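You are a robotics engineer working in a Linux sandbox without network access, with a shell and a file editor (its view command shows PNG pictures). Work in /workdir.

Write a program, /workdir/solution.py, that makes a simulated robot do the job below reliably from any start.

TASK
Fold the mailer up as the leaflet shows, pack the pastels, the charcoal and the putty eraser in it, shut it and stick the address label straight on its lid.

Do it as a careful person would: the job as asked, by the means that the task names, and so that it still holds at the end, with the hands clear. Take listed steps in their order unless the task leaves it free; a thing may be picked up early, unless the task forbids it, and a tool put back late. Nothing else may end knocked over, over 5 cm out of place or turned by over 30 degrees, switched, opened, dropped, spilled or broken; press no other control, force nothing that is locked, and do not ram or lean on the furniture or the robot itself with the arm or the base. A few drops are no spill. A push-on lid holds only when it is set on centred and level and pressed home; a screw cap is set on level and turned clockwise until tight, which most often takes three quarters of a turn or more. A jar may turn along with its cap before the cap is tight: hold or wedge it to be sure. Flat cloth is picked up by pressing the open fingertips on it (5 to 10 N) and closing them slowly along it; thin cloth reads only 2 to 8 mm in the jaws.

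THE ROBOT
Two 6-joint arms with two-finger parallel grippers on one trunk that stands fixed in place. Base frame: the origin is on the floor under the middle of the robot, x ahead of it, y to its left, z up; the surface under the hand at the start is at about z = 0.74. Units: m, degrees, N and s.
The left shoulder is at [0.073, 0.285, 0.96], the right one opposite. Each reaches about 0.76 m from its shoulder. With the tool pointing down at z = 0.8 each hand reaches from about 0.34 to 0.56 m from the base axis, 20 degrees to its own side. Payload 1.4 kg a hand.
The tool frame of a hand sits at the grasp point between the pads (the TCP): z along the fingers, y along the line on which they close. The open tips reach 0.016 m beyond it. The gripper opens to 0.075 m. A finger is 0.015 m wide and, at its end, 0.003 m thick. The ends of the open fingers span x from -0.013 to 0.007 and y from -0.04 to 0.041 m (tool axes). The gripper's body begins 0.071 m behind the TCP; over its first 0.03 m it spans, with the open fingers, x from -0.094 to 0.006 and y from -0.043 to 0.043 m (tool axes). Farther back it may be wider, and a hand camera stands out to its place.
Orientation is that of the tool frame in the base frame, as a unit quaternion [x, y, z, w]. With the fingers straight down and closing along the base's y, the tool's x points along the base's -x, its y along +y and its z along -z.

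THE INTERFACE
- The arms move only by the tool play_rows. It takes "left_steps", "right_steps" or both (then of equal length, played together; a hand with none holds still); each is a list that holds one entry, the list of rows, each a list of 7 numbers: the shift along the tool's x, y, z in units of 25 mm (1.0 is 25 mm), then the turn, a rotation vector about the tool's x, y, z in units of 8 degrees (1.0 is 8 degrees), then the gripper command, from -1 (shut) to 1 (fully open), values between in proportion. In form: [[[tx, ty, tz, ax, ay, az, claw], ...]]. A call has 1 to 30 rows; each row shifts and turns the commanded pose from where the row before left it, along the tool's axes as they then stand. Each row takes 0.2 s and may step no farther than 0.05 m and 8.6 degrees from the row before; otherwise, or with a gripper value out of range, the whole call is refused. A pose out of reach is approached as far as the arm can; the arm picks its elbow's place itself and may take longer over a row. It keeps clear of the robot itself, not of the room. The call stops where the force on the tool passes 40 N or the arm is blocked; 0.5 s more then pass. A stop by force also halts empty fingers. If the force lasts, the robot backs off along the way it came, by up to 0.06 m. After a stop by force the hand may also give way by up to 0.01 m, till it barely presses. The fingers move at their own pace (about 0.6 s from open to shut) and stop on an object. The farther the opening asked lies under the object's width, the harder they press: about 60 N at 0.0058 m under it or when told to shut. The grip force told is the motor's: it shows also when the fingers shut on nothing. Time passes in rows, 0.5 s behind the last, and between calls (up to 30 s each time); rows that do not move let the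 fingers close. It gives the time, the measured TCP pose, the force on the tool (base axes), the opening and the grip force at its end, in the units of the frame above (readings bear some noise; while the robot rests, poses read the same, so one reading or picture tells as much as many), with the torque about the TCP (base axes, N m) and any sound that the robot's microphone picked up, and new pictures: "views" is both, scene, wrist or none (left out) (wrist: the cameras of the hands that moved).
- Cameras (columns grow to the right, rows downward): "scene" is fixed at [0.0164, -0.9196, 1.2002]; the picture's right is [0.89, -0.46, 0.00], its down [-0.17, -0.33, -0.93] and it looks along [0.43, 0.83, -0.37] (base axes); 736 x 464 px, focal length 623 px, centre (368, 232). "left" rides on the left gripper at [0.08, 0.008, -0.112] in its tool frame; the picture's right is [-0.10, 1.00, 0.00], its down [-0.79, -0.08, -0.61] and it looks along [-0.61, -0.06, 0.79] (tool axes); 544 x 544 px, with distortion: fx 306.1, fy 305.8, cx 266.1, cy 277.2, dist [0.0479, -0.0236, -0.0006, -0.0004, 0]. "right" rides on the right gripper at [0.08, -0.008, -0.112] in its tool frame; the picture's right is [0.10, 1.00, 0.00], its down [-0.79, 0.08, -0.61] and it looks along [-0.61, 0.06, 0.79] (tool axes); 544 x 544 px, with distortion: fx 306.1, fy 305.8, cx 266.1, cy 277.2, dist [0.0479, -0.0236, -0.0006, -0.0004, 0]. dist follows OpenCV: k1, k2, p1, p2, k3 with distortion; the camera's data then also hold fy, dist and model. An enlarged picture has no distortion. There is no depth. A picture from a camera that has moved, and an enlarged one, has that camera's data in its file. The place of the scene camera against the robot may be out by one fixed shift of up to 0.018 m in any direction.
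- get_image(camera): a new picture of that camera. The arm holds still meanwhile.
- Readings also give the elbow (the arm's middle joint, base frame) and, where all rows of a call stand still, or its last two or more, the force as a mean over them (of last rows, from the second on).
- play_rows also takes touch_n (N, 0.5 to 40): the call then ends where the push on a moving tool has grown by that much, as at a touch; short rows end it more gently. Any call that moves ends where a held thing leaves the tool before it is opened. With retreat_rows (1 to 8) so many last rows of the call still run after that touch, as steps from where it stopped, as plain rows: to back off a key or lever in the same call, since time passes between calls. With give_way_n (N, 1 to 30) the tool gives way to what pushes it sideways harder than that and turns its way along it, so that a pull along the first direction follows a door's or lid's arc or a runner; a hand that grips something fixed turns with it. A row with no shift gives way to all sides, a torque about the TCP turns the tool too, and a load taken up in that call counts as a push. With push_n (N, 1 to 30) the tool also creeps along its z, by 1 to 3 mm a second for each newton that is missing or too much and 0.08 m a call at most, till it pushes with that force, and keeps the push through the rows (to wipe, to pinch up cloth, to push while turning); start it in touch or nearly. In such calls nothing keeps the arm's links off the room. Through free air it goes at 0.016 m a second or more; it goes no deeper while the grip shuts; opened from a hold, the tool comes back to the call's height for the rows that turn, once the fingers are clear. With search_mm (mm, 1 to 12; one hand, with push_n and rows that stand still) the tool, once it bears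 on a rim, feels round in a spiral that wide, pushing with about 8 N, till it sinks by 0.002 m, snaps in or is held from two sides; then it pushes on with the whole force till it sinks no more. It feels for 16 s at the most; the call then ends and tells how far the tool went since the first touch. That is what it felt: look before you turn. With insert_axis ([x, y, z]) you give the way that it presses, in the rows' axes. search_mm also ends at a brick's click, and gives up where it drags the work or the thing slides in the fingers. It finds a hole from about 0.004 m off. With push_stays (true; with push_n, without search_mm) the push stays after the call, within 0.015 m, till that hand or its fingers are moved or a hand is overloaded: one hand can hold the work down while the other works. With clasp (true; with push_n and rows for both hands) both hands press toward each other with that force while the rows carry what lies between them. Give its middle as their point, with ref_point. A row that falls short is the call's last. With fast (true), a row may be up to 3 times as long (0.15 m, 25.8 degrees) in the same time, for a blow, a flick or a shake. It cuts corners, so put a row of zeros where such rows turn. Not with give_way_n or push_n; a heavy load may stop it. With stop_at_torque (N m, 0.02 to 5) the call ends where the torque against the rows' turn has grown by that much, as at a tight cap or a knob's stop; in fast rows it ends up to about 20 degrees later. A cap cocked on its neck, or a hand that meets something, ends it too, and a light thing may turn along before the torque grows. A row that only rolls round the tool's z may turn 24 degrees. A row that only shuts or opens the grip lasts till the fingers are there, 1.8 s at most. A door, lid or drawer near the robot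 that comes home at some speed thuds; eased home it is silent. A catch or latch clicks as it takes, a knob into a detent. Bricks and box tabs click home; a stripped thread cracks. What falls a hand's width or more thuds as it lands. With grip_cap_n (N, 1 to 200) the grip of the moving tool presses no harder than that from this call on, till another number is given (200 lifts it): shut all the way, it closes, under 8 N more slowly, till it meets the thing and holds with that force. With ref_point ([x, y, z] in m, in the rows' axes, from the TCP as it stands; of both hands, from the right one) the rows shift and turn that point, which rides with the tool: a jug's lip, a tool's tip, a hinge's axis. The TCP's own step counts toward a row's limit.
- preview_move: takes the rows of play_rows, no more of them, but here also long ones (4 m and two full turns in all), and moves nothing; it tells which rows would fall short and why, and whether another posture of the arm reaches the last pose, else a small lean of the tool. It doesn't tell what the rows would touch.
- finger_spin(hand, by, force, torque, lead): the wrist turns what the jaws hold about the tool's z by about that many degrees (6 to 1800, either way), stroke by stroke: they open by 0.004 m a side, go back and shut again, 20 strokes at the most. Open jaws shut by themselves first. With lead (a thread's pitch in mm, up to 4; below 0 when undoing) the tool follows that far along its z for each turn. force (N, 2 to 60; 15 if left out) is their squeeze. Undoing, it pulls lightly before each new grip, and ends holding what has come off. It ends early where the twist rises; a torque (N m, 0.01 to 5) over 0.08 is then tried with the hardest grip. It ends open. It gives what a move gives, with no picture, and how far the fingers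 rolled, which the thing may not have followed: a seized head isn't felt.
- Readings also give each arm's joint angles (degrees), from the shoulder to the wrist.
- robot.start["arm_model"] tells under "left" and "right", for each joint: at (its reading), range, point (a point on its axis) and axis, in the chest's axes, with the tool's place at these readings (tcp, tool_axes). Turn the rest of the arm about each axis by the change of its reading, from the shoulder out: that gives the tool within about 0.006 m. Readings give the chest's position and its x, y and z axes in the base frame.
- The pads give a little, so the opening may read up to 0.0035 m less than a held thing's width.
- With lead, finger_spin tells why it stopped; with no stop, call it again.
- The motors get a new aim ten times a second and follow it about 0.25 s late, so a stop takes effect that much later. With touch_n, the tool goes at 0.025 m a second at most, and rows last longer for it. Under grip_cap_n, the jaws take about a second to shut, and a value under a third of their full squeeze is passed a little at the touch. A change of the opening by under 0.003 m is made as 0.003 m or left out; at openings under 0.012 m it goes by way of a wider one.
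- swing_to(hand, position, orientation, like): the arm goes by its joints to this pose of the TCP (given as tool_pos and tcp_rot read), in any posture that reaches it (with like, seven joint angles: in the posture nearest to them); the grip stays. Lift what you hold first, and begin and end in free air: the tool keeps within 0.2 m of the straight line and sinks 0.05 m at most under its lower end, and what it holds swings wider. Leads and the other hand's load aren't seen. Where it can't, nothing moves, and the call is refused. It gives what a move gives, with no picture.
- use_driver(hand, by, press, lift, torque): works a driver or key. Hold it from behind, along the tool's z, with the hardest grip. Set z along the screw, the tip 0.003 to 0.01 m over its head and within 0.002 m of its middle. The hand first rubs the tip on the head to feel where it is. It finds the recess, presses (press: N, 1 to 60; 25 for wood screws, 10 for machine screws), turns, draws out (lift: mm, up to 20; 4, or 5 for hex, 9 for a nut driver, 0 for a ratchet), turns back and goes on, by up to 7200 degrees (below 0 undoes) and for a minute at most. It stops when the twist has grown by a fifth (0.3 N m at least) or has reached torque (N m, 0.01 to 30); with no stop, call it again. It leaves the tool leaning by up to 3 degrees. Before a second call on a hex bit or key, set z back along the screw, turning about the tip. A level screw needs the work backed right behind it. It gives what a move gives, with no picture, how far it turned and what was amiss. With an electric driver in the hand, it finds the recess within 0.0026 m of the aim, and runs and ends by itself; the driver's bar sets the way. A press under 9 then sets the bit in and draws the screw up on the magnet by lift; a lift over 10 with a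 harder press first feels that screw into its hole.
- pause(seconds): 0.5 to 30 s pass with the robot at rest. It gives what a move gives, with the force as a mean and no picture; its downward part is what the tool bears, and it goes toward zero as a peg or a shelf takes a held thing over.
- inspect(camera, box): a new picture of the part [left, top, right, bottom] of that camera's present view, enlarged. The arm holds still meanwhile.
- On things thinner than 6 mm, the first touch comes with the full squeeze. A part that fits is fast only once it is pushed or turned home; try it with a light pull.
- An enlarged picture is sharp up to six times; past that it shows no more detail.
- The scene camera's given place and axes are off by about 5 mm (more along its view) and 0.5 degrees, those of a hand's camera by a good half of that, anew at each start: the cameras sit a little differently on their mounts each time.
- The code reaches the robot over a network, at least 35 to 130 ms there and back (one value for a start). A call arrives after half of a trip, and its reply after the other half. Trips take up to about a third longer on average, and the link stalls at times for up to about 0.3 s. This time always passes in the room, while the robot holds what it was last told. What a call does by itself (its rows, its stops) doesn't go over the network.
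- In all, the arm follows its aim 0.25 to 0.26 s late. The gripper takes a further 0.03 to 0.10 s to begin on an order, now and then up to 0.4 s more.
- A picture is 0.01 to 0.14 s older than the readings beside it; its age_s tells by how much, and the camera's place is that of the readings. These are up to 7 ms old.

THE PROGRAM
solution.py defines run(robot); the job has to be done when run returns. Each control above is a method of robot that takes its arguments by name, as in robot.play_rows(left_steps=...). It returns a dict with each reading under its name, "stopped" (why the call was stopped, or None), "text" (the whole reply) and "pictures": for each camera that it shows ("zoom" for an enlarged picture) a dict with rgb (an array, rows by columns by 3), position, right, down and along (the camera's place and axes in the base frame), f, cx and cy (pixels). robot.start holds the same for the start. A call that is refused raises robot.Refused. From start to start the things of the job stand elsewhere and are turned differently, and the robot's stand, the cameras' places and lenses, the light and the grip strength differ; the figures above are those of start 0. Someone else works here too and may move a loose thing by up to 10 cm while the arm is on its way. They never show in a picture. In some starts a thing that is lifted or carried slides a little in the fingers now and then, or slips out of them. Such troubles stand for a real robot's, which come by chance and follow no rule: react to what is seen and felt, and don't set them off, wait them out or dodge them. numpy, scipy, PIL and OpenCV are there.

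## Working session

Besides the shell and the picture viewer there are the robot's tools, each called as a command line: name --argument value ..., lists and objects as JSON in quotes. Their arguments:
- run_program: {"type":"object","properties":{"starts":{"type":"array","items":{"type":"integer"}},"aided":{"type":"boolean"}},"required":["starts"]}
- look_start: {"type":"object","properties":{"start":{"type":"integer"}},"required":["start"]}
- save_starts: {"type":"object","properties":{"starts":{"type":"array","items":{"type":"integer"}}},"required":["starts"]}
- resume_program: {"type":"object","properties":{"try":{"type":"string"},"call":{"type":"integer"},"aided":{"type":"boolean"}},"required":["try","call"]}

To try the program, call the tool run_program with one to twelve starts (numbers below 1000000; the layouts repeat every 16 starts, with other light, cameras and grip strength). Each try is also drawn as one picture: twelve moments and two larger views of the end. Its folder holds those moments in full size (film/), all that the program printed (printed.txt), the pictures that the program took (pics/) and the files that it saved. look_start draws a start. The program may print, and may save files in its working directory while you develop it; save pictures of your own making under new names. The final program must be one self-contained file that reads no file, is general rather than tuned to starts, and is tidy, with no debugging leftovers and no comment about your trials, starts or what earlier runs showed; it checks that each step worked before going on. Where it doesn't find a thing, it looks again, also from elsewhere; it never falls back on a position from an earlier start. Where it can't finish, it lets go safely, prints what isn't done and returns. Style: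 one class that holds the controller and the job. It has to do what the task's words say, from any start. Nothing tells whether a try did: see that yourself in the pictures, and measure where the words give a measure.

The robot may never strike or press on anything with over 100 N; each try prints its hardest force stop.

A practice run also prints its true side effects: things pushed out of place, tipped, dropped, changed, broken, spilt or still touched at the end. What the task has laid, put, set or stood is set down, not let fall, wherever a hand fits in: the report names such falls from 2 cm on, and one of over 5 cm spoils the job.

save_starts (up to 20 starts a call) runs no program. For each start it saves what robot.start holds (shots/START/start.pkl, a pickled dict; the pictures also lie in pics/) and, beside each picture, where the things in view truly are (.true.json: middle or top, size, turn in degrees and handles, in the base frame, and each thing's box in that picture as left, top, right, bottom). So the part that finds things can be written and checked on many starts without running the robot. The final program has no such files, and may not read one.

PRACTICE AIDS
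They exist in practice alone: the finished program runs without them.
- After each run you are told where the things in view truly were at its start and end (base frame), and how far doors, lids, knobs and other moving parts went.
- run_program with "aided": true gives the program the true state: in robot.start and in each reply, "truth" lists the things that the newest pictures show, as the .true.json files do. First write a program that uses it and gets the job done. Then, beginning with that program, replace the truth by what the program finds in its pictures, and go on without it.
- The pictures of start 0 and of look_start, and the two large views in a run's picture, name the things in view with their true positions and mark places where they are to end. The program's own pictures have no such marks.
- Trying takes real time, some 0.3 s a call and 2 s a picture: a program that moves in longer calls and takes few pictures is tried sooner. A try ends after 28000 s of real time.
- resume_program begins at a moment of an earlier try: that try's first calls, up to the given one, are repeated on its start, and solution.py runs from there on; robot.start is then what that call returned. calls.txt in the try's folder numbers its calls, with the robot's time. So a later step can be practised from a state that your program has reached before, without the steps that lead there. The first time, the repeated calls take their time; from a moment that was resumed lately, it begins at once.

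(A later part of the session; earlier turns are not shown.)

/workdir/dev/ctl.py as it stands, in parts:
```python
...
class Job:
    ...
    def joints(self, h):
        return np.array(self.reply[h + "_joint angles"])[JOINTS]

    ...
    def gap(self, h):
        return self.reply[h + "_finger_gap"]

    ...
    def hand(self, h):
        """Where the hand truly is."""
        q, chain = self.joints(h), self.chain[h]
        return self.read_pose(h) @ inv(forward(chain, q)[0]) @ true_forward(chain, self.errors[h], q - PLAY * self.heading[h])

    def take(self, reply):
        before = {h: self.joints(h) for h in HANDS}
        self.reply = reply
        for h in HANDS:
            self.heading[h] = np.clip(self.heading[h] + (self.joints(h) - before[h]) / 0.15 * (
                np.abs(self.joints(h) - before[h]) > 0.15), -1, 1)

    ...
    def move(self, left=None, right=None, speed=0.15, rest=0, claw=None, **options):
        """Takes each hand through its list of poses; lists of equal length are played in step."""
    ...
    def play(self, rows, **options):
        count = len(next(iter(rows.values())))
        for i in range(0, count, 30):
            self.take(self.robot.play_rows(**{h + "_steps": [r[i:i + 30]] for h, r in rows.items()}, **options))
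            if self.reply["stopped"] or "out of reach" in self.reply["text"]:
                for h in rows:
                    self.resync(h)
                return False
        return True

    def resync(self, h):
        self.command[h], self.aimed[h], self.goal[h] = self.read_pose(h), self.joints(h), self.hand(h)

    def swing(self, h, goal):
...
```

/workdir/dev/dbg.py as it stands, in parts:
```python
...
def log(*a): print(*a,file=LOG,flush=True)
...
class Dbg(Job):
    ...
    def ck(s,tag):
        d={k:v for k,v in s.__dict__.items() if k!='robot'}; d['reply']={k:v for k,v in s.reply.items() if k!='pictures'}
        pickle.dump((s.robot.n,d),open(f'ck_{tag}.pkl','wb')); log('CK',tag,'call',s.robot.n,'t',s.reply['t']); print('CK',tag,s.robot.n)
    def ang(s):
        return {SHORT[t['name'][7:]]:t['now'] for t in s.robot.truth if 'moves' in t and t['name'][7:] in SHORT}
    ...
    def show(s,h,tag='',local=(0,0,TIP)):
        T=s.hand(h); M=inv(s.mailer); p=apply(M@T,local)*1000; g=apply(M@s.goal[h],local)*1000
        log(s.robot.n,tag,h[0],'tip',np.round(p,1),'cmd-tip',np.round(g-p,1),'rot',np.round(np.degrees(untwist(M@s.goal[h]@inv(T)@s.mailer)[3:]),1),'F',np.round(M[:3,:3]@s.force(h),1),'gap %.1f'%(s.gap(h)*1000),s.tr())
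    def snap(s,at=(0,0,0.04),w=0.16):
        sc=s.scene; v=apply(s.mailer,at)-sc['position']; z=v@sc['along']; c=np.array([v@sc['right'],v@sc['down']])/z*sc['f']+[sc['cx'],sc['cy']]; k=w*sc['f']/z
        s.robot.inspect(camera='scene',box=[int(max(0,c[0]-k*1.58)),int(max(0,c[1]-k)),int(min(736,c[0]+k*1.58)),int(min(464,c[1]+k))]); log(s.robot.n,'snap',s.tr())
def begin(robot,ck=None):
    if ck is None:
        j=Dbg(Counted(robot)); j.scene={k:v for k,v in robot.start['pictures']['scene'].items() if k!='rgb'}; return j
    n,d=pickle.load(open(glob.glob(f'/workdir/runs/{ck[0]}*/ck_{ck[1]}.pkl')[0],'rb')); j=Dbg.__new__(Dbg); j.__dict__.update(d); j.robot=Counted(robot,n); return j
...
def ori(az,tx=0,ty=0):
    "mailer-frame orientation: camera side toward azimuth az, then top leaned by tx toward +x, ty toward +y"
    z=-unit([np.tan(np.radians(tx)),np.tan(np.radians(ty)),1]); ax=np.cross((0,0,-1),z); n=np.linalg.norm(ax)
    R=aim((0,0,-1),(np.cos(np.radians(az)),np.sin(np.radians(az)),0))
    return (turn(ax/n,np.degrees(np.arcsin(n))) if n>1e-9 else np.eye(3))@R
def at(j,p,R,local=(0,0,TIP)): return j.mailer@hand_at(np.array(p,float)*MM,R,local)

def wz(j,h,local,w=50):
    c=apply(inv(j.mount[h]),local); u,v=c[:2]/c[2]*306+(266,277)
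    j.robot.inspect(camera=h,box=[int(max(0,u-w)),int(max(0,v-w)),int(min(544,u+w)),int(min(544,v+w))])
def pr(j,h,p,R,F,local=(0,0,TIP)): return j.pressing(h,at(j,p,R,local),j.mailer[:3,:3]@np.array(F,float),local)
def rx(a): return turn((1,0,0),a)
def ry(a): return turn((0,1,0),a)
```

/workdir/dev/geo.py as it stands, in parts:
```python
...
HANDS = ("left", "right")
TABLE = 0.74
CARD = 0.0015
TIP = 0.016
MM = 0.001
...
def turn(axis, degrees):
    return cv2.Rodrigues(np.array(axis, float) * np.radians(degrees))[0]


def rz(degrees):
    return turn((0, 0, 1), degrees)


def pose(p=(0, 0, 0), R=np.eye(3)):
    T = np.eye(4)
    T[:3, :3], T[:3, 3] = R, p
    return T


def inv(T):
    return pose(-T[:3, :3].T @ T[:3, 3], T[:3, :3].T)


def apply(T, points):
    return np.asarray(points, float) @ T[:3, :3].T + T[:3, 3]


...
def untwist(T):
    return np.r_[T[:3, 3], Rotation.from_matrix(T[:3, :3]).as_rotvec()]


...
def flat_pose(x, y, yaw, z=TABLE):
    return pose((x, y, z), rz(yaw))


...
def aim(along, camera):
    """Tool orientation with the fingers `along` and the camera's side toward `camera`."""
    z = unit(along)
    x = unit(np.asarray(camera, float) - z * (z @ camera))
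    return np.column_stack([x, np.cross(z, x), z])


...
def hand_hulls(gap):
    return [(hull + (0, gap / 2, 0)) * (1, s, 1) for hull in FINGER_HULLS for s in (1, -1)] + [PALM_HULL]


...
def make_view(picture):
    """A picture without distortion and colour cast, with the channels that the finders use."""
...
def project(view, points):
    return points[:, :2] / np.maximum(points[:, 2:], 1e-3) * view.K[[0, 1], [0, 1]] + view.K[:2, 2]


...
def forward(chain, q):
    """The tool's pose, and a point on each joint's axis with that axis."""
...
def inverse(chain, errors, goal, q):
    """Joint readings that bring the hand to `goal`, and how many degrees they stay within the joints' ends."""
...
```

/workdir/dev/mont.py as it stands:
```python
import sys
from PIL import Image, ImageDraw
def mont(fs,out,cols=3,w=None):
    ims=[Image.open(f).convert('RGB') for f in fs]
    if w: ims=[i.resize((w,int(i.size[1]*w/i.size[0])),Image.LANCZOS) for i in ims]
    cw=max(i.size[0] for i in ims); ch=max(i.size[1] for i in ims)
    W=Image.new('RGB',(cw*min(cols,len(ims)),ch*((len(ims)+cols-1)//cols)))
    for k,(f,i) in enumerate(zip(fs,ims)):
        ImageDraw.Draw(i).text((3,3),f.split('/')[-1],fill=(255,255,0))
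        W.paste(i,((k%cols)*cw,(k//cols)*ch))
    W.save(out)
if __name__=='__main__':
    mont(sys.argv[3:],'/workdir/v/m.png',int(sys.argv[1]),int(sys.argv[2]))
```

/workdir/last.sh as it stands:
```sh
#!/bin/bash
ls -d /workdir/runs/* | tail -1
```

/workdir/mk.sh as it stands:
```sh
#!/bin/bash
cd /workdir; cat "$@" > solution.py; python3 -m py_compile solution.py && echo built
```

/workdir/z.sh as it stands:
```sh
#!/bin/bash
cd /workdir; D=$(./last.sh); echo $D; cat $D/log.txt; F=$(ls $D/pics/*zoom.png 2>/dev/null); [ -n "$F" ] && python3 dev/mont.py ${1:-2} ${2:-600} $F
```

```bash
cd /workdir && ./z.sh 5 280
```

```text
/workdir/runs/015_start13
[  2.48  -14.063   2.518]
18 down r tip [252.4   8.4   0.9] cmd-tip [-4.4 -1.4 -2.9] rot [-0.3  0.7 -0.2] F [ 0.9 -1.8  2. ] gap 75.0 M(0.376,0.023,0.741,-99.0,t0) 
19 push r tip [242.1   9.1   0.7] cmd-tip [-12.9   0.   -0.3] rot [-0.4  2.8 -0.9] F [4.7 1.1 1.7] gap 75.0 M(0.376,0.023,0.741,-99.0,t0) 
20 lift r tip [230.3   8.8  16.6] cmd-tip [-2.5 -0.5  3.5] rot [-0.8  0.8 -0.3] F [-0.   0.1 -2.8] gap 75.0 M(0.376,0.023,0.741,-99.0,t0) 
22 roll r tip [229.9  -2.   20.5] cmd-tip [-2.2 10.2  1.3] rot [ 2.5  0.4 -0.7] F [ 0.1  2.6 -2.2] gap 75.0 M(0.376,0.023,0.741,-99.0,t0) 
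24 yaw r tip [227.7   4.3  19.9] cmd-tip [-0.4  3.9  1.8] rot [ 0.7  0.1 -1.9] F [ 0.4  3.3 -2.2] gap 75.0 M(0.376,0.023,0.741,-99.0,t0) 
26 12 r tip [224.8   2.6  22.1] cmd-tip [-5.5  4.4  3.7] rot [1.2 2.  1.3] F [-0.8  3.1 -2.3] gap 75.0 M(0.376,0.023,0.741,-99.0,t0) 
27 18 r tip [218.1  10.1  35.9] cmd-tip [-2.2 -3.1  2.4] rot [-0.8  0.2  0.4] F [ 0.2 -0.2 -3.1] gap 75.0 M(0.376,0.023,0.741,-99.0,t0) 
28 24 r tip [213.1  10.9  47.5] cmd-tip [-1.8 -3.9  2.9] rot [-1.   0.  -0.3] F [ 0.7  1.4 -3.8] gap 75.0 M(0.376,0.023,0.741,-99.0,t0) 
29 30 r tip [207.4  10.5  61. ] cmd-tip [-2.  -3.5  1. ] rot [-0.9 -0.3 -0.5] F [ 0.4  0.6 -2.9] gap 75.0 M(0.376,0.023,0.741,-99.0,t0) 
30 40 r tip [193.    8.4  79.4] cmd-tip [-0.  -1.4  0.3] rot [-0.7 -0.5 -0.8] F [ 0.3 -0.  -3.2] gap 75.0 M(0.376,0.023,0.741,-99.0,t0) 
32 snap M(0.376,0.023,0.741,-99.0,t0) 
CK up call 32 t 36.1
```

View /workdir/v/m.png

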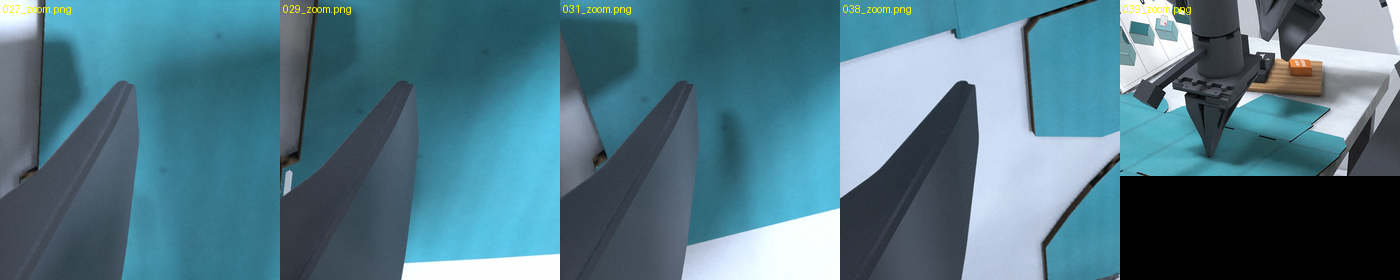

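```bash
cd /workdir && cat > dev/e.py <<'EOF'
def exp(robot):
    j=begin(robot,('011','hold')); h='right'
    R0=ori(-90,20,0); s=np.sign(R0[0,1]); A=(-0.0075,0.0375*s,TIP); Y=7
    def up(): return max(j.ang().get(k,0) for k in('outerR','topR','innerR'))>1.8
    for r0,y0 in((-8,8),(0,8),(0,0)):
        R=rz(y0)@rx(r0)@R0; log('--',r0,y0)
        j.move(right=[at(j,(247,Y,30),R,A),at(j,(247,Y,6),R,A)],claw={h:1},rest=1)
        j.move(right=pr(j,h,(247,Y,-1),R,(0,0,-5),A),speed=0.03); j.show(h,'down',A)
        j.move(right=pr(j,h,(244,Y,-1),R,(-7,0,-5),A),speed=0.06); j.show(h,'push',A)
        j.move(right=pr(j,h,(243,Y,18),R,(-7,0,0),A),speed=0.06); j.show(h,'lift',A)
        if not up(): continue
        wz(j,h,A)
        R=rz(y0)@rx(r0+25)@R0
        j.move(right=pr(j,h,(243,Y,18),R,(-6,0,0),A)); j.show(h,'roll',A); wz(j,h,A)
        R=rz(-10)@rx(r0+25)@R0
        j.move(right=pr(j,h,(243,Y,18),R,(-6,0,0),A)); j.show(h,'yaw',A); wz(j,h,A)
        if up(): break
    R=rz(-10)@rx(r0+25)@ry(15)@R0
    arc=lambda t,r=124:at(j,(98+r*np.cos(np.radians(t)),Y,r*np.sin(np.radians(t))),R,A)
    for t in (12,18,24,30,40):
        j.move(right=arc(t),speed=0.1); j.show('right',str(t),A)
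    wz(j,h,A); j.snap((130,0,60)*np.array(MM),0.12); j.ck('up')
EOF
./mk.sh dev/geo.py dev/ctl.py dev/dbg.py dev/e.py
```

```text
built
```

resume_program --try "011_start13" --call 16 --aided true

```text
start 13: the program ran to its end; ended at 43 s after 25 calls; force stops 0; side effects: kit mailer is still touched; kit mailer right inner is still touched; picture: runs/016_start13/film.png
truly, at the start (base frame, m): mailer middle [0.376, 0.023, 0.741], turned -99.0 degrees; pastels middle [0.502, -0.299, 0.757], turned -73.0 degrees; mailer inside top [0.38, 0.023, 0.743], turned -99.0 degrees; charcoal middle [0.429, -0.317, 0.756], turned -79.0 degrees; putty eraser middle [0.369, -0.342, 0.756], turned -68.0 degrees; label middle [0.398, 0.38, 0.815], turned -90.0 degrees; mailer front wall middle [0.283, 0.038, 0.741], turned to 0.0 degrees (shut 90.0, open 0.0); mailer right inner wall middle [0.343, -0.185, 0.741], turned to 0.0 degrees (shut 90.0, open 0.0); mailer right wall top middle [0.349, -0.147, 0.741], turned to 0.0 degrees (shut 90.0, open 0.0); mailer left front ear middle [0.303, 0.158, 0.741], turned to -0.0 degrees (shut 90.0, open 0.0); mailer right outer wall middle [0.355, -0.109, 0.741], turned to -0.0 degrees (shut 90.0, open 0.0); mailer right front ear middle [0.265, -0.082, 0.741], turned to -0.0 degrees (shut 90.0, open 0.0); picking board middle [0.439, -0.315, 0.744], turned -76.0 degrees; mailer left outer wall middle [0.397, 0.156, 0.741], turned to -0.0 degrees (shut 90.0, open 0.0); mailer right back ear middle [0.449, -0.111, 0.741], turned to 0.0 degrees (shut 90.0, open 0.0); mailer left wall top middle [0.403, 0.194, 0.741], turned to 0.0 degrees (shut 90.0, open 0.0)
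truly, at the end (base frame, m): mailer middle [0.376, 0.023, 0.741], turned -99.0 degrees; pastels middle [0.502, -0.299, 0.757], turned -73.0 degrees; mailer inside top [0.38, 0.023, 0.743], turned -99.0 degrees; charcoal middle [0.429, -0.317, 0.756], turned -79.0 degrees; label middle [0.398, 0.38, 0.815], turned -90.0 degrees; mailer right inner wall middle [0.347, -0.161, 0.808], turned to 12.9 degrees (shut 90.0, open 0.0); mailer right wall top middle [0.35, -0.138, 0.777], turned to 13.8 degrees (shut 90.0, open 0.0); mailer front wall middle [0.283, 0.038, 0.742], turned to 0.0 degrees (shut 90.0, open 0.0); mailer right outer wall middle [0.356, -0.105, 0.758], turned to 27.9 degrees (shut 90.0, open 0.0); mailer back wall middle [0.469, 0.009, 0.742], turned to 0.0 degrees (shut 90.0, open 0.0); mailer left outer wall middle [0.397, 0.156, 0.742], turned to 0.0 degrees (shut 90.0, open 0.0); mailer right front ear middle [0.265, -0.082, 0.742], turned to 0.0 degrees (shut 90.0, open 0.0); mailer left front ear middle [0.303, 0.158, 0.742], turned to 0.0 degrees (shut 90.0, open 0.0); mailer left back ear middle [0.487, 0.129, 0.742], turned to 0.0 degrees (shut 90.0, open 0.0); mailer right back ear middle [0.449, -0.111, 0.742], turned to 0.0 degrees (shut 90.0, open 0.0); mailer left wall top middle [0.403, 0.194, 0.742], turned to 0.0 degrees (shut 90.0, open 0.0)
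truly, parts that move: mailer front wall turns from 90 (shut) to 0 (open) degrees: 0 at the start, 0 to 0 on the way, 0 at the end; mailer right inner wall turns from 90 (shut) to 0 (open) degrees: 0 at the start, 0 to 13.5 on the way, 12.9 at the end; mailer right wall top turns from 90 (shut) to 0 (open) degrees: 0 at the start, 0 to 14.4 on the way, 13.8 at the end; mailer left front ear turns from 90 (shut) to 0 (open) degrees: -0 at the start, -0 to -0 on the way, 0 at the end; mailer right outer wall turns from 90 (shut) to 0 (open) degrees: -0 at the start, -0 to 27.9 on the way, 27.9 at the end; mailer right front ear turns from 90 (shut) to 0 (open) degrees: -0 at the start, -0 to -0 on the way, 0 at the end; mailer left outer wall turns from 90 (shut) to 0 (open) degrees: -0 at the start, -0 to -0 on the way, 0 at the end; mailer right back ear turns from 90 (shut) to 0 (open) degrees: 0 at the start, 0 to 0 on the way, 0 at the end
CK up 41
```

```bash
cd /workdir && ./z.sh 5 280
```

```text
/workdir/runs/016_start13
-- -8 8
18 down r tip [251.1   9.6  -0.7] cmd-tip [-1.9  0.9 -3.4] rot [0.3 0.  0.3] F [ 0.5 -1.3  2. ] gap 75.0 M(0.376,0.023,0.741,-99.0,t0) 
19 push r tip [242.7  10.8  -1.1] cmd-tip [-17.6   1.4   0.3] rot [-0.3  4.1 -0.9] F [ 7.4 -4.3  1. ] gap 75.0 M(0.376,0.023,0.741,-99.0,t0) 
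20 lift r tip [241.    9.9  14.7] cmd-tip [-19.1  -1.2   6.9] rot [-1.4  4.7 -1.3] F [ 5.7  1.5 -2.4] gap 75.0 M(0.376,0.023,0.741,-99.0,t0) innerR=5 outerR=1 topR=5
22 roll r tip [227.1  -2.7  21.1] cmd-tip [-2.4 10.9  1.7] rot [ 2.5  0.3 -0.6] F [ 0.1  2.6 -2.2] gap 75.0 M(0.376,0.023,0.741,-99.0,t0) 
24 yaw r tip [224.    4.2  20.3] cmd-tip [-0.   4.3  2.4] rot [ 0.6  0.2 -1.6] F [ 0.1  3.5 -2.5] gap 75.0 M(0.376,0.023,0.741,-99.0,t0) 
-- 0 8
27 down r tip [249.4   5.2  -1.6] cmd-tip [ 0.3  2.7 -1.7] rot [ 0.4 -0.   0.5] F [-1.  -1.   3.9] gap 75.0 M(0.376,0.023,0.741,-99.0,t0) 
28 push r tip [242.6   6.8  -0.8] cmd-tip [-17.2   3.    1.5] rot [0.3 4.1 0.2] F [ 5.5 -4.4  0.6] gap 75.0 M(0.376,0.023,0.741,-99.0,t0) 
29 lift r tip [241.1   6.4  16.8] cmd-tip [-19.3   2.3   5.5] rot [ 0.2  4.9 -0.3] F [ 4.7  0.4 -2.5] gap 75.0 M(0.376,0.023,0.741,-99.0,t0) innerR=4 outerR=3 topR=4
31 roll r tip [240.7   3.8  18.7] cmd-tip [-16.1   4.1   4.7] rot [1.2 4.1 0.5] F [ 6.   3.  -0.8] gap 75.0 M(0.376,0.023,0.741,-99.0,t0) innerR=5 outerR=3 topR=5
33 yaw r tip [240.8   4.   17.9] cmd-tip [-17.5   4.7   5. ] rot [ 0.8  4.8 -0.4] F [4.2 2.6 0.2] gap 75.0 M(0.376,0.023,0.741,-99.0,t0) innerR=5 outerR=2 topR=5
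35 12 r tip [240.8   3.9  16.3] cmd-tip [-21.5   3.1   9.5] rot [1.2 5.4 3.3] F [ 4.8 -0.1  3.7] gap 75.0 M(0.376,0.023,0.741,-99.0,t0) innerR=4 outerR=2 topR=5
36 18 r tip [225.   11.5  34.8] cmd-tip [-9.  -4.5  3.5] rot [-1.   2.2  1. ] F [ 3.  -0.4 -2.6] gap 75.0 M(0.376,0.023,0.741,-99.0,t0) innerR=8 outerR=12 topR=9
37 24 r tip [218.3  11.1  46.7] cmd-tip [-7.  -4.1  3.8] rot [-0.9  1.9  0.4] F [ 2.9  0.1 -2.3] gap 75.0 M(0.376,0.023,0.741,-99.0,t0) innerR=12 outerR=13 topR=13
38 30 r tip [210.8  10.6  58.6] cmd-tip [-5.4 -3.6  3.4] rot [-0.8  1.3  0.1] F [ 3.7  0.7 -1.9] gap 75.0 M(0.376,0.023,0.741,-99.0,t0) innerR=13 outerR=18 topR=14
39 40 r tip [196.1   9.6  76.4] cmd-tip [-3.1 -2.6  3.3] rot [-0.6  0.7 -0.3] F [ 2.1  1.3 -2.7] gap 75.0 M(0.376,0.023,0.741,-99.0,t0) innerR=14 outerR=27 topR=14
41 snap M(0.376,0.023,0.741,-99.0,t0) innerR=13 outerR=28 topR=14
CK up call 41 t 43.3
```

View /workdir/v/m.png

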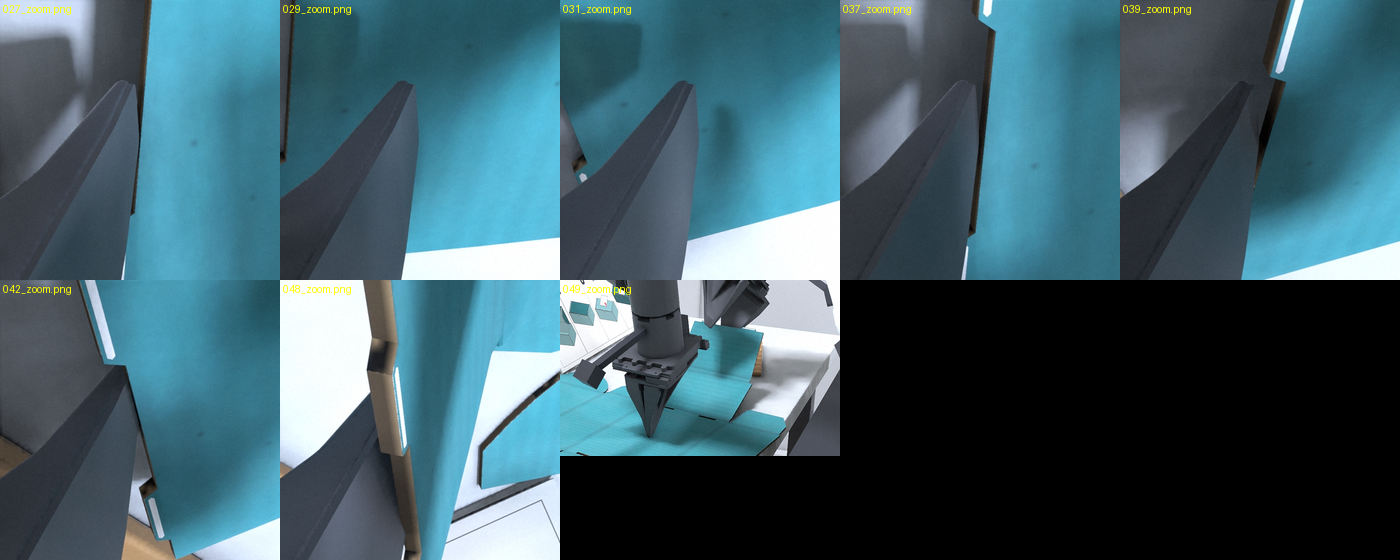

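```bash
cd /workdir
cat > dev/e.py <<'EOF'
def exp(robot):
    j=begin(robot,('016','up')); h='right'
    R0=ori(-90,20,0); s=np.sign(R0[0,1]); A=(-0.0075,0.0375*s,TIP); Y=7
    R=rz(-10)@rx(25)@ry(15)@R0
    arc=lambda t,r=124:at(j,(98+r*np.cos(np.radians(t)),Y,r*np.sin(np.radians(t))),R,A)
    j.move(right=[arc(t) for t in(30,20,10,4)],speed=0.1); j.show(h,'rel',A)
    RL=ori(180,-25,0)
    j.move(left=[at(j,(0,0,20),RL),at(j,(-60,0,20),RL),at(j,(-60,0,-10),RL)]); j.show('left','hold')
    R=rx(10)@ry(15)@R0; last=4
    for t in (60,90,120):
        j.move(right=[arc(u,110) for u in range(last+10,t,10)]+[arc(t,110)],speed=0.1); j.show('right',str(t),A)
        j.take(j.robot.pause(seconds=3)); j.show('right','held',A)
        if t==120: j.snap((100,0,60)*np.array(MM),0.14)
        last=max(t-70,4)
        j.move(right=[arc(u,110) for u in range(t-10,last,-10)]+[arc(last,110)],speed=0.1); j.show('right','released',A)
        j.take(j.robot.pause(seconds=10)); j.show('right','10s',A)
    j.take(j.robot.pause(seconds=30)); j.show('right','30s',A)
    j.snap((100,0,60)*np.array(MM),0.14)
EOF
./mk.sh dev/geo.py dev/ctl.py dev/dbg.py dev/e.py
```

```text
built
```

resume_program --try "016_start13" --call 41 --aided true

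```text
start 13: the program ran to its end; ended at 133 s after 17 calls; force stops 1, the hardest at 40 N; side effects: kit mailer is still touched; picture: runs/017_start13/film.png
truly, at the start (base frame, m): mailer middle [0.376, 0.023, 0.741], turned -99.0 degrees; pastels middle [0.502, -0.299, 0.757], turned -73.0 degrees; mailer inside top [0.38, 0.023, 0.743], turned -99.0 degrees; charcoal middle [0.429, -0.317, 0.756], turned -79.0 degrees; putty eraser middle [0.369, -0.342, 0.756], turned -68.0 degrees; label middle [0.398, 0.38, 0.815], turned -90.0 degrees; mailer front wall middle [0.283, 0.038, 0.741], turned to 0.0 degrees (shut 90.0, open 0.0); mailer right inner wall middle [0.343, -0.185, 0.741], turned to 0.0 degrees (shut 90.0, open 0.0); mailer right wall top middle [0.349, -0.147, 0.741], turned to 0.0 degrees (shut 90.0, open 0.0); mailer left front ear middle [0.303, 0.158, 0.741], turned to -0.0 degrees (shut 90.0, open 0.0); mailer right outer wall middle [0.355, -0.109, 0.741], turned to -0.0 degrees (shut 90.0, open 0.0); mailer right front ear middle [0.265, -0.082, 0.741], turned to -0.0 degrees (shut 90.0, open 0.0); picking board middle [0.439, -0.315, 0.744], turned -76.0 degrees; mailer left outer wall middle [0.397, 0.156, 0.741], turned to -0.0 degrees (shut 90.0, open 0.0); mailer right back ear middle [0.449, -0.111, 0.741], turned to 0.0 degrees (shut 90.0, open 0.0); mailer left wall top middle [0.403, 0.194, 0.741], turned to 0.0 degrees (shut 90.0, open 0.0)
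truly, at the end (base frame, m): mailer middle [0.385, 0.069, 0.741], turned -100.0 degrees; pastels middle [0.502, -0.299, 0.757], turned -73.0 degrees; mailer inside top [0.389, 0.068, 0.743], turned -100.0 degrees; charcoal middle [0.429, -0.317, 0.756], turned -79.0 degrees; putty eraser middle [0.369, -0.342, 0.756], turned -68.0 degrees; label middle [0.398, 0.38, 0.815], turned -90.0 degrees; mailer right inner wall middle [0.356, -0.104, 0.807], turned to 43.0 degrees (shut 90.0, open 0.0); mailer right wall top middle [0.357, -0.096, 0.771], turned to 15.1 degrees (shut 90.0, open 0.0); mailer front wall middle [0.292, 0.085, 0.742], turned to 0.0 degrees (shut 90.0, open 0.0); mailer back wall middle [0.479, 0.053, 0.741], turned to -0.0 degrees (shut 90.0, open 0.0); mailer left outer wall middle [0.408, 0.201, 0.742], turned to 0.0 degrees (shut 90.0, open 0.0); mailer right outer wall middle [0.363, -0.061, 0.755], turned to 22.4 degrees (shut 90.0, open 0.0); mailer left front ear middle [0.314, 0.204, 0.742], turned to 0.2 degrees (shut 90.0, open 0.0); mailer left back ear middle [0.498, 0.172, 0.742], turned to 0.2 degrees (shut 90.0, open 0.0); mailer left wall top middle [0.415, 0.239, 0.742], turned to 0.0 degrees (shut 90.0, open 0.0); mailer right front ear middle [0.273, -0.035, 0.742], turned to 0.0 degrees (shut 90.0, open 0.0)
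truly, parts that move: mailer front wall turns from 90 (shut) to 0 (open) degrees: 0 at the start, 0 to 0 on the way, 0 at the end; mailer right inner wall turns from 90 (shut) to 0 (open) degrees: 0 at the start, 0 to 78.8 on the way, 43 at the end; mailer right wall top turns from 90 (shut) to 0 (open) degrees: 0 at the start, 0 to 32.3 on the way, 15.1 at the end; mailer left front ear turns from 90 (shut) to 0 (open) degrees: -0 at the start, -0 to 0.2 on the way, 0.2 at the end; mailer right outer wall turns from 90 (shut) to 0 (open) degrees: -0 at the start, -0 to 58.3 on the way, 22.4 at the end; mailer right front ear turns from 90 (shut) to 0 (open) degrees: -0 at the start, -0 to -0 on the way, 0 at the end; mailer left outer wall turns from 90 (shut) to 0 (open) degrees: -0 at the start, -0 to 0.1 on the way, 0 at the end; mailer right back ear turns from 90 (shut) to 0 (open) degrees: 0 at the start, 0 to 0 on the way, 0 at the end
```

```bash
cd /workdir && ./z.sh 2 450
```

```text
/workdir/runs/017_start13
42 rel r tip [231.8   8.7   6.6] cmd-tip [-10.1  -1.7   2.1] rot [-0.1  2.2  1.5] F [ 4.  -2.2  9.7] gap 75.0 M(0.376,0.023,0.741,-99.0,t0) innerR=1 outerR=8 topR=1
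   # 43 play_rows stopped in row 5 (left hand): the force on the tool passed its limit at 40 N (the readings are from after the stop); the commanded pose is now the measured one stopped in row 5 (left hand): the force on the tool passed its limit at 40 N (the readings are from after the stop); the commanded pose is now the measured one
43 hold l tip [-63.4  -5.    3.4] cmd-tip [0. 0. 0.] rot [-0. -0. -0.] F [0.2 0.2 1.6] gap 0.0 M(0.376,0.024,0.742,-99.0,t0) innerR=1 outerR=8 topR=1
44 60 r tip [160.8  12.   89.1] cmd-tip [-7.8 -5.   6.2] rot [-0.9  2.3  1. ] F [ 1.   1.  -1.9] gap 75.0 M(0.383,0.051,0.742,-99.0,t0) innerR=9 outerR=37 topR=10
45 held r tip [160.8  10.4  89.1] cmd-tip [-7.8 -3.4  6.1] rot [-0.5  2.4  1.3] F [ 1.7  0.3 -3.1] gap 75.0 M(0.382,0.052,0.742,-99.0,t0) innerR=9 outerR=37 topR=10
46 released r tip [218.9   4.3   6.4] cmd-tip [-11.2   2.7   1.3] rot [0.6 2.9 2.1] F [-0.7 -0.1  2.5] gap 75.0 M(0.382,0.052,0.742,-99.0,t0) innerR=1 outerR=17 topR=1
47 10s r tip [217.8   7.3   7. ] cmd-tip [-10.   -0.3   0.6] rot [-0.2  2.6  2. ] F [-0.3  0.   2.6] gap 75.0 M(0.382,0.052,0.741,-99.0,t0) innerR=1 outerR=17 topR=1
48 90 r tip [105.3  10.9 104.3] cmd-tip [-7.3 -3.9  5.7] rot [-0.7  2.1  0.9] F [ 3.4 -2.9  0.3] gap 75.0 M(0.386,0.069,0.742,-100.0,t0) innerR=7 outerR=58 topR=8
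49 held r tip [105.4  10.8 104. ] cmd-tip [-7.4 -3.8  6. ] rot [-0.6  2.1  1.1] F [ 2.1 -3.2  1.2] gap 75.0 M(0.386,0.069,0.742,-100.0,t0) innerR=6 outerR=58 topR=7
50 released r tip [213.8   3.3  34.5] cmd-tip [-12.4   3.7   3.2] rot [1. 3. 2.] F [-0.4 -0.4  1.2] gap 75.0 M(0.386,0.069,0.742,-100.0,t0) innerR=1 outerR=28 topR=1
51 10s r tip [212.2   6.6  34.5] cmd-tip [-10.8   0.4   3.1] rot [0.1 2.5 1.8] F [-0.5  0.4  1.8] gap 75.0 M(0.386,0.069,0.742,-100.0,t0) innerR=1 outerR=28 topR=1
52 120 r tip [51.2 12.1 88.5] cmd-tip [-8.2 -5.1  6.8] rot [-0.5  1.8  0.7] F [ 4.  -2.9  2.4] gap 75.0 M(0.385,0.069,0.741,-100.0,t0) innerR=78 outerR=37 topR=32
53 held r tip [51.  12.  88.1] cmd-tip [-8.  -5.   7.2] rot [-0.2  1.8  0.9] F [ 3.3 -2.9  1.5] gap 75.0 M(0.385,0.069,0.741,-100.0,t0) innerR=79 outerR=37 topR=32
54 snap M(0.385,0.069,0.741,-100.0,t0) innerR=79 outerR=37 topR=32
55 released r tip [178.    6.2  80.3] cmd-tip [-9.2  0.8  4. ] rot [1.  3.3 2.4] F [-1.9  3.2 -0.6] gap 75.0 M(0.385,0.069,0.742,-100.0,t0) innerR=43 outerR=22 topR=15
56 10s r tip [177.1   7.3  80.5] cmd-tip [-8.4 -0.3  3.7] rot [0.6 2.8 1.9] F [-1.3  4.3 -1.7] gap 75.0 M(0.385,0.069,0.742,-100.0,t0) innerR=43 outerR=22 topR=15
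57 30s r tip [177.1   7.3  80.5] cmd-tip [-8.4 -0.3  3.7] rot [0.6 2.8 1.9] F [-1.5  2.9 -1.3] gap 75.0 M(0.385,0.069,0.741,-100.0,t0) innerR=43 outerR=22 topR=15
58 snap M(0.385,0.069,0.741,-100.0,t0) innerR=43 outerR=22 topR=15
```

```bash
cd /workdir
python3 - <<'EOF'
s=open('dev/geo.py').read()
s=s.replace("CARD = 0.0015","CARD = 0.003")
open('dev/geo.py','w').write(s)
s=open('dev/ctl.py').read()
s=s.replace("""                for h in rows:
                    self.resync(h)""","""                for h in HANDS if "measured one" in self.reply["text"] else rows:
                    self.resync(h)""")
open('dev/ctl.py','w').write(s)
s=open('dev/dbg.py').read()
s+='''
def prev(j,h,poses):
    C,q,rows=j.command[h],j.aimed[h],[]
    for g in poses:
        q,m=inverse(j.chain[h],j.errors[h],g,q); T=forward(j.chain[h],q)[0] if m>-90 else g
        st=untwist(inv(C)@T); C=T; rows.append([*(st[:3]/0.025).tolist(),*(np.degrees(st[3:])/8).tolist(),float(j.claw[h])])
    return j.robot.preview_move(**{h+'_steps':[rows]})
'''
open('dev/dbg.py','w').write(s)
EOF
cat > dev/e.py <<'EOF'
def exp(robot):
    j=begin(robot,('007','cal')); h='right'
    j.mailer=flat_pose(0,0,-90)
    first=True
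    for op in(1,-1):
      j.move(right=j.goal[h],claw={h:op},rest=3)
      for name,R in (('vert az0',ori(0)),('lean20 az0',ori(0,0,-20)),('lean20 tx20',ori(0,20,-20)),('lean40',ori(0,0,-40)),('vert az-90',ori(-90)),('az-90 tx30',ori(-90,30,0))):
        out=[]
        for z in(0,30,70,110):
            r=prev(j,h,[at(j,(50,340,z+60),R),at(j,(50,340,z),R),at(j,(50,120,z),R)])
            if first: log(r.keys(),r['text']); first=False
            import re
            m=re.findall(r'row (\d): ([^;]*); short by ([\d.]+) m',r['text']); out.append([(a,b[-12:],round(0.12+float(c),3)) for a,b,c in m])
        log(op,name,out)
EOF
./mk.sh dev/geo.py dev/ctl.py dev/dbg.py dev/e.py
```

```text
built
```

resume_program --try "007_start13" --call 14

```text
start 13: the program ran to its end; ended at 25 s after 50 calls; force stops 0; side effects: none; picture: runs/018_start13/film.png
truly, at the start (base frame, m): mailer middle [0.376, 0.023, 0.741], turned -99.0 degrees; pastels middle [0.502, -0.299, 0.757], turned -73.0 degrees; mailer inside top [0.38, 0.023, 0.743], turned -99.0 degrees; charcoal middle [0.429, -0.317, 0.756], turned -79.0 degrees; putty eraser middle [0.369, -0.342, 0.756], turned -68.0 degrees; label middle [0.398, 0.38, 0.815], turned -90.0 degrees; mailer front wall middle [0.283, 0.038, 0.741], turned to 0.0 degrees (shut 90.0, open 0.0); mailer right inner wall middle [0.343, -0.185, 0.741], turned to 0.0 degrees (shut 90.0, open 0.0); mailer right wall top middle [0.349, -0.147, 0.741], turned to 0.0 degrees (shut 90.0, open 0.0); mailer left front ear middle [0.303, 0.158, 0.741], turned to -0.0 degrees (shut 90.0, open 0.0); mailer right outer wall middle [0.355, -0.109, 0.741], turned to -0.0 degrees (shut 90.0, open 0.0); mailer right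 front ear middle [0.265, -0.082, 0.741], turned to -0.0 degrees (shut 90.0, open 0.0); picking board middle [0.439, -0.315, 0.744], turned -76.0 degrees; mailer left outer wall middle [0.397, 0.156, 0.741], turned to -0.0 degrees (shut 90.0, open 0.0); mailer right back ear middle [0.449, -0.111, 0.741], turned to 0.0 degrees (shut 90.0, open 0.0); mailer left wall top middle [0.403, 0.194, 0.741], turned to 0.0 degrees (shut 90.0, open 0.0)
truly, at the end (base frame, m): mailer middle [0.376, 0.023, 0.741], turned -99.0 degrees; pastels middle [0.502, -0.299, 0.757], turned -73.0 degrees; mailer inside top [0.38, 0.023, 0.743], turned -99.0 degrees; charcoal middle [0.429, -0.317, 0.756], turned -79.0 degrees; putty eraser middle [0.369, -0.342, 0.756], turned -68.0 degrees; label middle [0.398, 0.38, 0.815], turned -90.0 degrees; label feeder middle [0.424, 0.38, 0.777], turned -90.0 degrees; mailer right inner wall middle [0.343, -0.185, 0.741], turned to 0.0 degrees (shut 90.0, open 0.0); mailer left inner wall middle [0.409, 0.232, 0.741], turned to 0.0 degrees (shut 90.0, open 0.0); picking board middle [0.439, -0.315, 0.744], turned -76.0 degrees; mailer left front ear middle [0.303, 0.158, 0.741], turned to -0.0 degrees (shut 90.0, open 0.0); mailer left wall top middle [0.403, 0.194, 0.741], turned to 0.0 degrees (shut 90.0, open 0.0); mailer right wall top middle [0.349, -0.147, 0.741], turned to 0.0 degrees (shut 90.0, open 0.0); mailer left outer wall middle [0.397, 0.156, 0.741], turned to -0.0 degrees (shut 90.0, open 0.0); mailer right outer wall middle [0.355, -0.109, 0.741], turned to -0.0 degrees (shut 90.0, open 0.0); mailer right front ear middle [0.265, -0.082, 0.741], turned to -0.0 degrees (shut 90.0, open 0.0)
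truly, parts that move: mailer front wall turns from 90 (shut) to 0 (open) degrees: 0 at the start, 0 to 0 on the way, 0 at the end; mailer right inner wall turns from 90 (shut) to 0 (open) degrees: 0 at the start, 0 to 0 on the way, 0 at the end; mailer right wall top turns from 90 (shut) to 0 (open) degrees: 0 at the start, 0 to 0 on the way, 0 at the end; mailer left front ear turns from 90 (shut) to 0 (open) degrees: -0 at the start, -0 to -0 on the way, -0 at the end; mailer right outer wall turns from 90 (shut) to 0 (open) degrees: -0 at the start, -0 to -0 on the way, -0 at the end; mailer right front ear turns from 90 (shut) to 0 (open) degrees: -0 at the start, -0 to -0 on the way, -0 at the end; mailer left outer wall turns from 90 (shut) to 0 (open) degrees: -0 at the start, -0 to -0 on the way, -0 at the end; mailer right back ear turns from 90 (shut) to 0 (open) degrees: 0 at the start, 0 to 0 on the way, 0 at the end
```

```bash
cd /workdir && ./z.sh 2 450
```

```text
/workdir/runs/018_start13
dict_keys(['stopped', 'text', 'right hand would fall short', 'pictures']) right hand would fall short: row 3 (row 3: the arm would meet the robot's body; short by 0.114 m and 0.0 degrees; no clear posture reaches the last pose from here)
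1 vert az0 [[('3', "robot's body", 0.234)], [('3', "robot's body", 0.234)], [('3', "robot's body", 0.22)], [('3', "robot's body", 0.207)]]
1 lean20 az0 [[('3', "robot's body", 0.258)], [('3', "robot's body", 0.258)], [('3', "robot's body", 0.253)], [('3', "robot's body", 0.216)]]
1 lean20 tx20 [[('3', "robot's body", 0.262)], [('3', "robot's body", 0.261)], [('3', "robot's body", 0.246)], [('3', "robot's body", 0.213)]]
1 lean40 [[('3', "robot's body", 0.298)], [('3', "robot's body", 0.273)], [('3', "robot's body", 0.274)], [('3', "robot's body", 0.242)]]
1 vert az-90 [[('3', "robot's body", 0.181)], [('3', "robot's body", 0.179)], [('3', "robot's body", 0.179)], [('3', "robot's body", 0.179)]]
1 az-90 tx30 [[('3', "robot's body", 0.271)], [('3', "robot's body", 0.181)], [('3', "robot's body", 0.179)], [('3', "robot's body", 0.176)]]
-1 vert az0 [[('3', "robot's body", 0.213)], [('3', "robot's body", 0.203)], [('3', "robot's body", 0.179)], [('3', "robot's body", 0.168)]]
-1 lean20 az0 [[('3', "robot's body", 0.245)], [('3', "robot's body", 0.245)], [('3', "robot's body", 0.2)], [('3', "robot's body", 0.17)]]
-1 lean20 tx20 [[('3', "robot's body", 0.247)], [('3', "robot's body", 0.232)], [('3', "robot's body", 0.203)], [('3', "robot's body", 0.172)]]
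-1 lean40 [[('3', "robot's body", 0.298)], [('3', "robot's body", 0.273)], [('3', "robot's body", 0.262)], [('3', "robot's body", 0.176)]]
-1 vert az-90 [[('3', "robot's body", 0.178)], [('3', "robot's body", 0.178)], [('3', "robot's body", 0.178)], [('3', "robot's body", 0.178)]]
-1 az-90 tx30 [[('3', "robot's body", 0.271)], [('3', "robot's body", 0.178)], [('3', "robot's body", 0.178)], [('3', "robot's body", 0.177)]]
```

```bash
cd /workdir
cat > dev/e.py <<'EOF'
def exp(robot):
    j=begin(robot,('007','cal')); out=[]
    j.mailer=flat_pose(0.33,0,-90)
    j.move(right=at(j,(230,-20,230),aim((-1,0,-0.7),(0,0,1))@np.eye(3),(0,0,0)) if 0 else j.goal['right'])
    j.swing('right',j.mailer@pose((0.2,0,0.19),aim((-1,0,0.55),(0,0,1))@turn((0,0,1),180) if 0 else aim((-0.75,0,-0.5),(0,0,-1))@np.eye(3)) if 0 else j.goal['right'])
    for az,op in((-90,1),(180,1),(-90,-1)):
        j.move(left=at(j,(0,0,40),ori(az)),claw={'left':op},rest=4,speed=0.2)
        j.mailer=flat_pose(0.33,0,-90)
        sc=j.scene; v=np.array([0.33,0,0.93])-sc['position']; z=v@sc['along']; c=np.array([v@sc['right'],v@sc['down']])/z*sc['f']+[sc['cx'],sc['cy']]; k=0.2*sc['f']/z
        r=j.robot.inspect(camera='scene',box=[int(max(0,c[0]-k)),int(max(0,c[1]-k)),int(min(736,c[0]+k)),int(min(464,c[1]+k))])
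        out.append((r['pictures']['zoom'],j.hand('left'),j.gap('left'),j.chain['left'],j.errors['left'],j.joints('left')))
    pickle.dump(out,open('hand.pkl','wb'))
EOF
./mk.sh dev/geo.py dev/ctl.py dev/dbg.py dev/e.py
```

```text
built
```

resume_program --try "007_start13" --call 14

```text
start 13: the program ran to its end; ended at 31 s after 8 calls; force stops 0; side effects: none; picture: runs/019_start13/film.png
truly, at the start (base frame, m): mailer middle [0.376, 0.023, 0.741], turned -99.0 degrees; pastels middle [0.502, -0.299, 0.757], turned -73.0 degrees; mailer inside top [0.38, 0.023, 0.743], turned -99.0 degrees; charcoal middle [0.429, -0.317, 0.756], turned -79.0 degrees; putty eraser middle [0.369, -0.342, 0.756], turned -68.0 degrees; label middle [0.398, 0.38, 0.815], turned -90.0 degrees; mailer front wall middle [0.283, 0.038, 0.741], turned to 0.0 degrees (shut 90.0, open 0.0); mailer right inner wall middle [0.343, -0.185, 0.741], turned to 0.0 degrees (shut 90.0, open 0.0); mailer right wall top middle [0.349, -0.147, 0.741], turned to 0.0 degrees (shut 90.0, open 0.0); mailer left front ear middle [0.303, 0.158, 0.741], turned to -0.0 degrees (shut 90.0, open 0.0); mailer right outer wall middle [0.355, -0.109, 0.741], turned to -0.0 degrees (shut 90.0, open 0.0); mailer right front ear middle [0.265, -0.082, 0.741], turned to -0.0 degrees (shut 90.0, open 0.0); picking board middle [0.439, -0.315, 0.744], turned -76.0 degrees; mailer left outer wall middle [0.397, 0.156, 0.741], turned to -0.0 degrees (shut 90.0, open 0.0); mailer right back ear middle [0.449, -0.111, 0.741], turned to 0.0 degrees (shut 90.0, open 0.0); mailer left wall top middle [0.403, 0.194, 0.741], turned to 0.0 degrees (shut 90.0, open 0.0)
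truly, at the end (base frame, m): mailer middle [0.376, 0.023, 0.741], turned -99.0 degrees; pastels middle [0.502, -0.299, 0.757], turned -73.0 degrees; mailer inside top [0.38, 0.023, 0.743], turned -99.0 degrees; charcoal middle [0.429, -0.317, 0.756], turned -79.0 degrees; putty eraser middle [0.369, -0.342, 0.756], turned -68.0 degrees; label middle [0.398, 0.38, 0.815], turned -90.0 degrees; mailer front wall middle [0.283, 0.038, 0.741], turned to 0.0 degrees (shut 90.0, open 0.0); mailer right front ear middle [0.265, -0.082, 0.741], turned to -0.0 degrees (shut 90.0, open 0.0); mailer right outer wall middle [0.355, -0.109, 0.741], turned to -0.0 degrees (shut 90.0, open 0.0); mailer back wall middle [0.469, 0.008, 0.741], turned to -0.0 degrees (shut 90.0, open 0.0); mailer right wall top middle [0.349, -0.147, 0.741], turned to 0.0 degrees (shut 90.0, open 0.0); mailer left front ear middle [0.303, 0.158, 0.741], turned to -0.0 degrees (shut 90.0, open 0.0); mailer right back ear middle [0.449, -0.111, 0.741], turned to 0.0 degrees (shut 90.0, open 0.0); mailer left outer wall middle [0.397, 0.156, 0.741], turned to -0.0 degrees (shut 90.0, open 0.0); mailer right inner wall middle [0.343, -0.185, 0.741], turned to 0.0 degrees (shut 90.0, open 0.0); mailer left back ear middle [0.487, 0.129, 0.741], turned to 0.0 degrees (shut 90.0, open 0.0)
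truly, parts that move: mailer front wall turns from 90 (shut) to 0 (open) degrees: 0 at the start, 0 to 0 on the way, 0 at the end; mailer right inner wall turns from 90 (shut) to 0 (open) degrees: 0 at the start, 0 to 0 on the way, 0 at the end; mailer right wall top turns from 90 (shut) to 0 (open) degrees: 0 at the start, 0 to 0 on the way, 0 at the end; mailer left front ear turns from 90 (shut) to 0 (open) degrees: -0 at the start, -0 to -0 on the way, -0 at the end; mailer right outer wall turns from 90 (shut) to 0 (open) degrees: -0 at the start, -0 to -0 on the way, -0 at the end; mailer right front ear turns from 90 (shut) to 0 (open) degrees: -0 at the start, -0 to -0 on the way, -0 at the end; mailer left outer wall turns from 90 (shut) to 0 (open) degrees: -0 at the start, -0 to -0 on the way, -0 at the end; mailer right back ear turns from 90 (shut) to 0 (open) degrees: 0 at the start, 0 to 0 on the way, 0 at the end
```

```bash
cd /workdir && cat $(./last.sh)/log.txt; cat > dev/hv.py <<'EOF'
exec(open('/workdir/dev/geo.py').read())
import pickle,glob
from PIL import Image
out=pickle.load(open(sorted(glob.glob('/workdir/runs/*/hand.pkl'))[-1],'rb'))
ims=[]
for pic,T,gap,chain,err,q in out:
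    v=make_view(pic); im=np.array(pic['rgb']); im=(255*(im/255.)**0.6).astype('u1').copy()
    C=inv(v.T)
    for hull in hand_hulls(gap):
        cv2.polylines(im,[cv2.convexHull(project(v,apply(C@T,hull)).astype('i4'))],True,(255,255,0),1)
    for z in range(-260,20,20):
        for x,y in((0,0),):
            p=project(v,apply(C@T,[(x*MM,y*MM,z*MM)]))[0].astype(int); cv2.circle(im,tuple(map(int,p)),2,(255,0,0),-1)
    for x in range(-100,120,20):
        p=project(v,apply(C@T,[(x*MM,0,-0.12)]))[0].astype(int); cv2.circle(im,tuple(map(int,p)),2,(0,255,0),-1)
    Tn,P,A=forward(chain,q); P=apply(T@inv(Tn),P); print(np.round(apply(inv(T),P)*1000))
    for p in project(v,apply(C,P)): cv2.circle(im,tuple(map(int,p)),4,(255,0,255),-1)
    ims.append(cv2.resize(im,None,fx=520/im.shape[0],fy=520/im.shape[0],interpolation=cv2.INTER_AREA))
Image.fromarray(np.hstack(ims)).save('/workdir/v/m.png')
EOF
python3 dev/hv.py
```

```text
[[ 250.  314. -105.]
 [ 239.  299. -147.]
 [ 121.  163. -340.]
 [ -42.   -2. -240.]
 [ -71.  -29. -166.]
 [ -44.    0. -131.]]
[[ 317. -240.  -99.]
 [ 301. -232. -141.]
 [ 147. -137. -333.]
 [ -46.   -2. -240.]
 [ -77.   22. -166.]
 [ -44.    0. -131.]]
[[ 249.  315. -100.]
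 [ 238.  301. -142.]
 [ 121.  165. -336.]
 [ -42.   -2. -240.]
 [ -71.  -29. -166.]
 [ -44.    0. -131.]]
```

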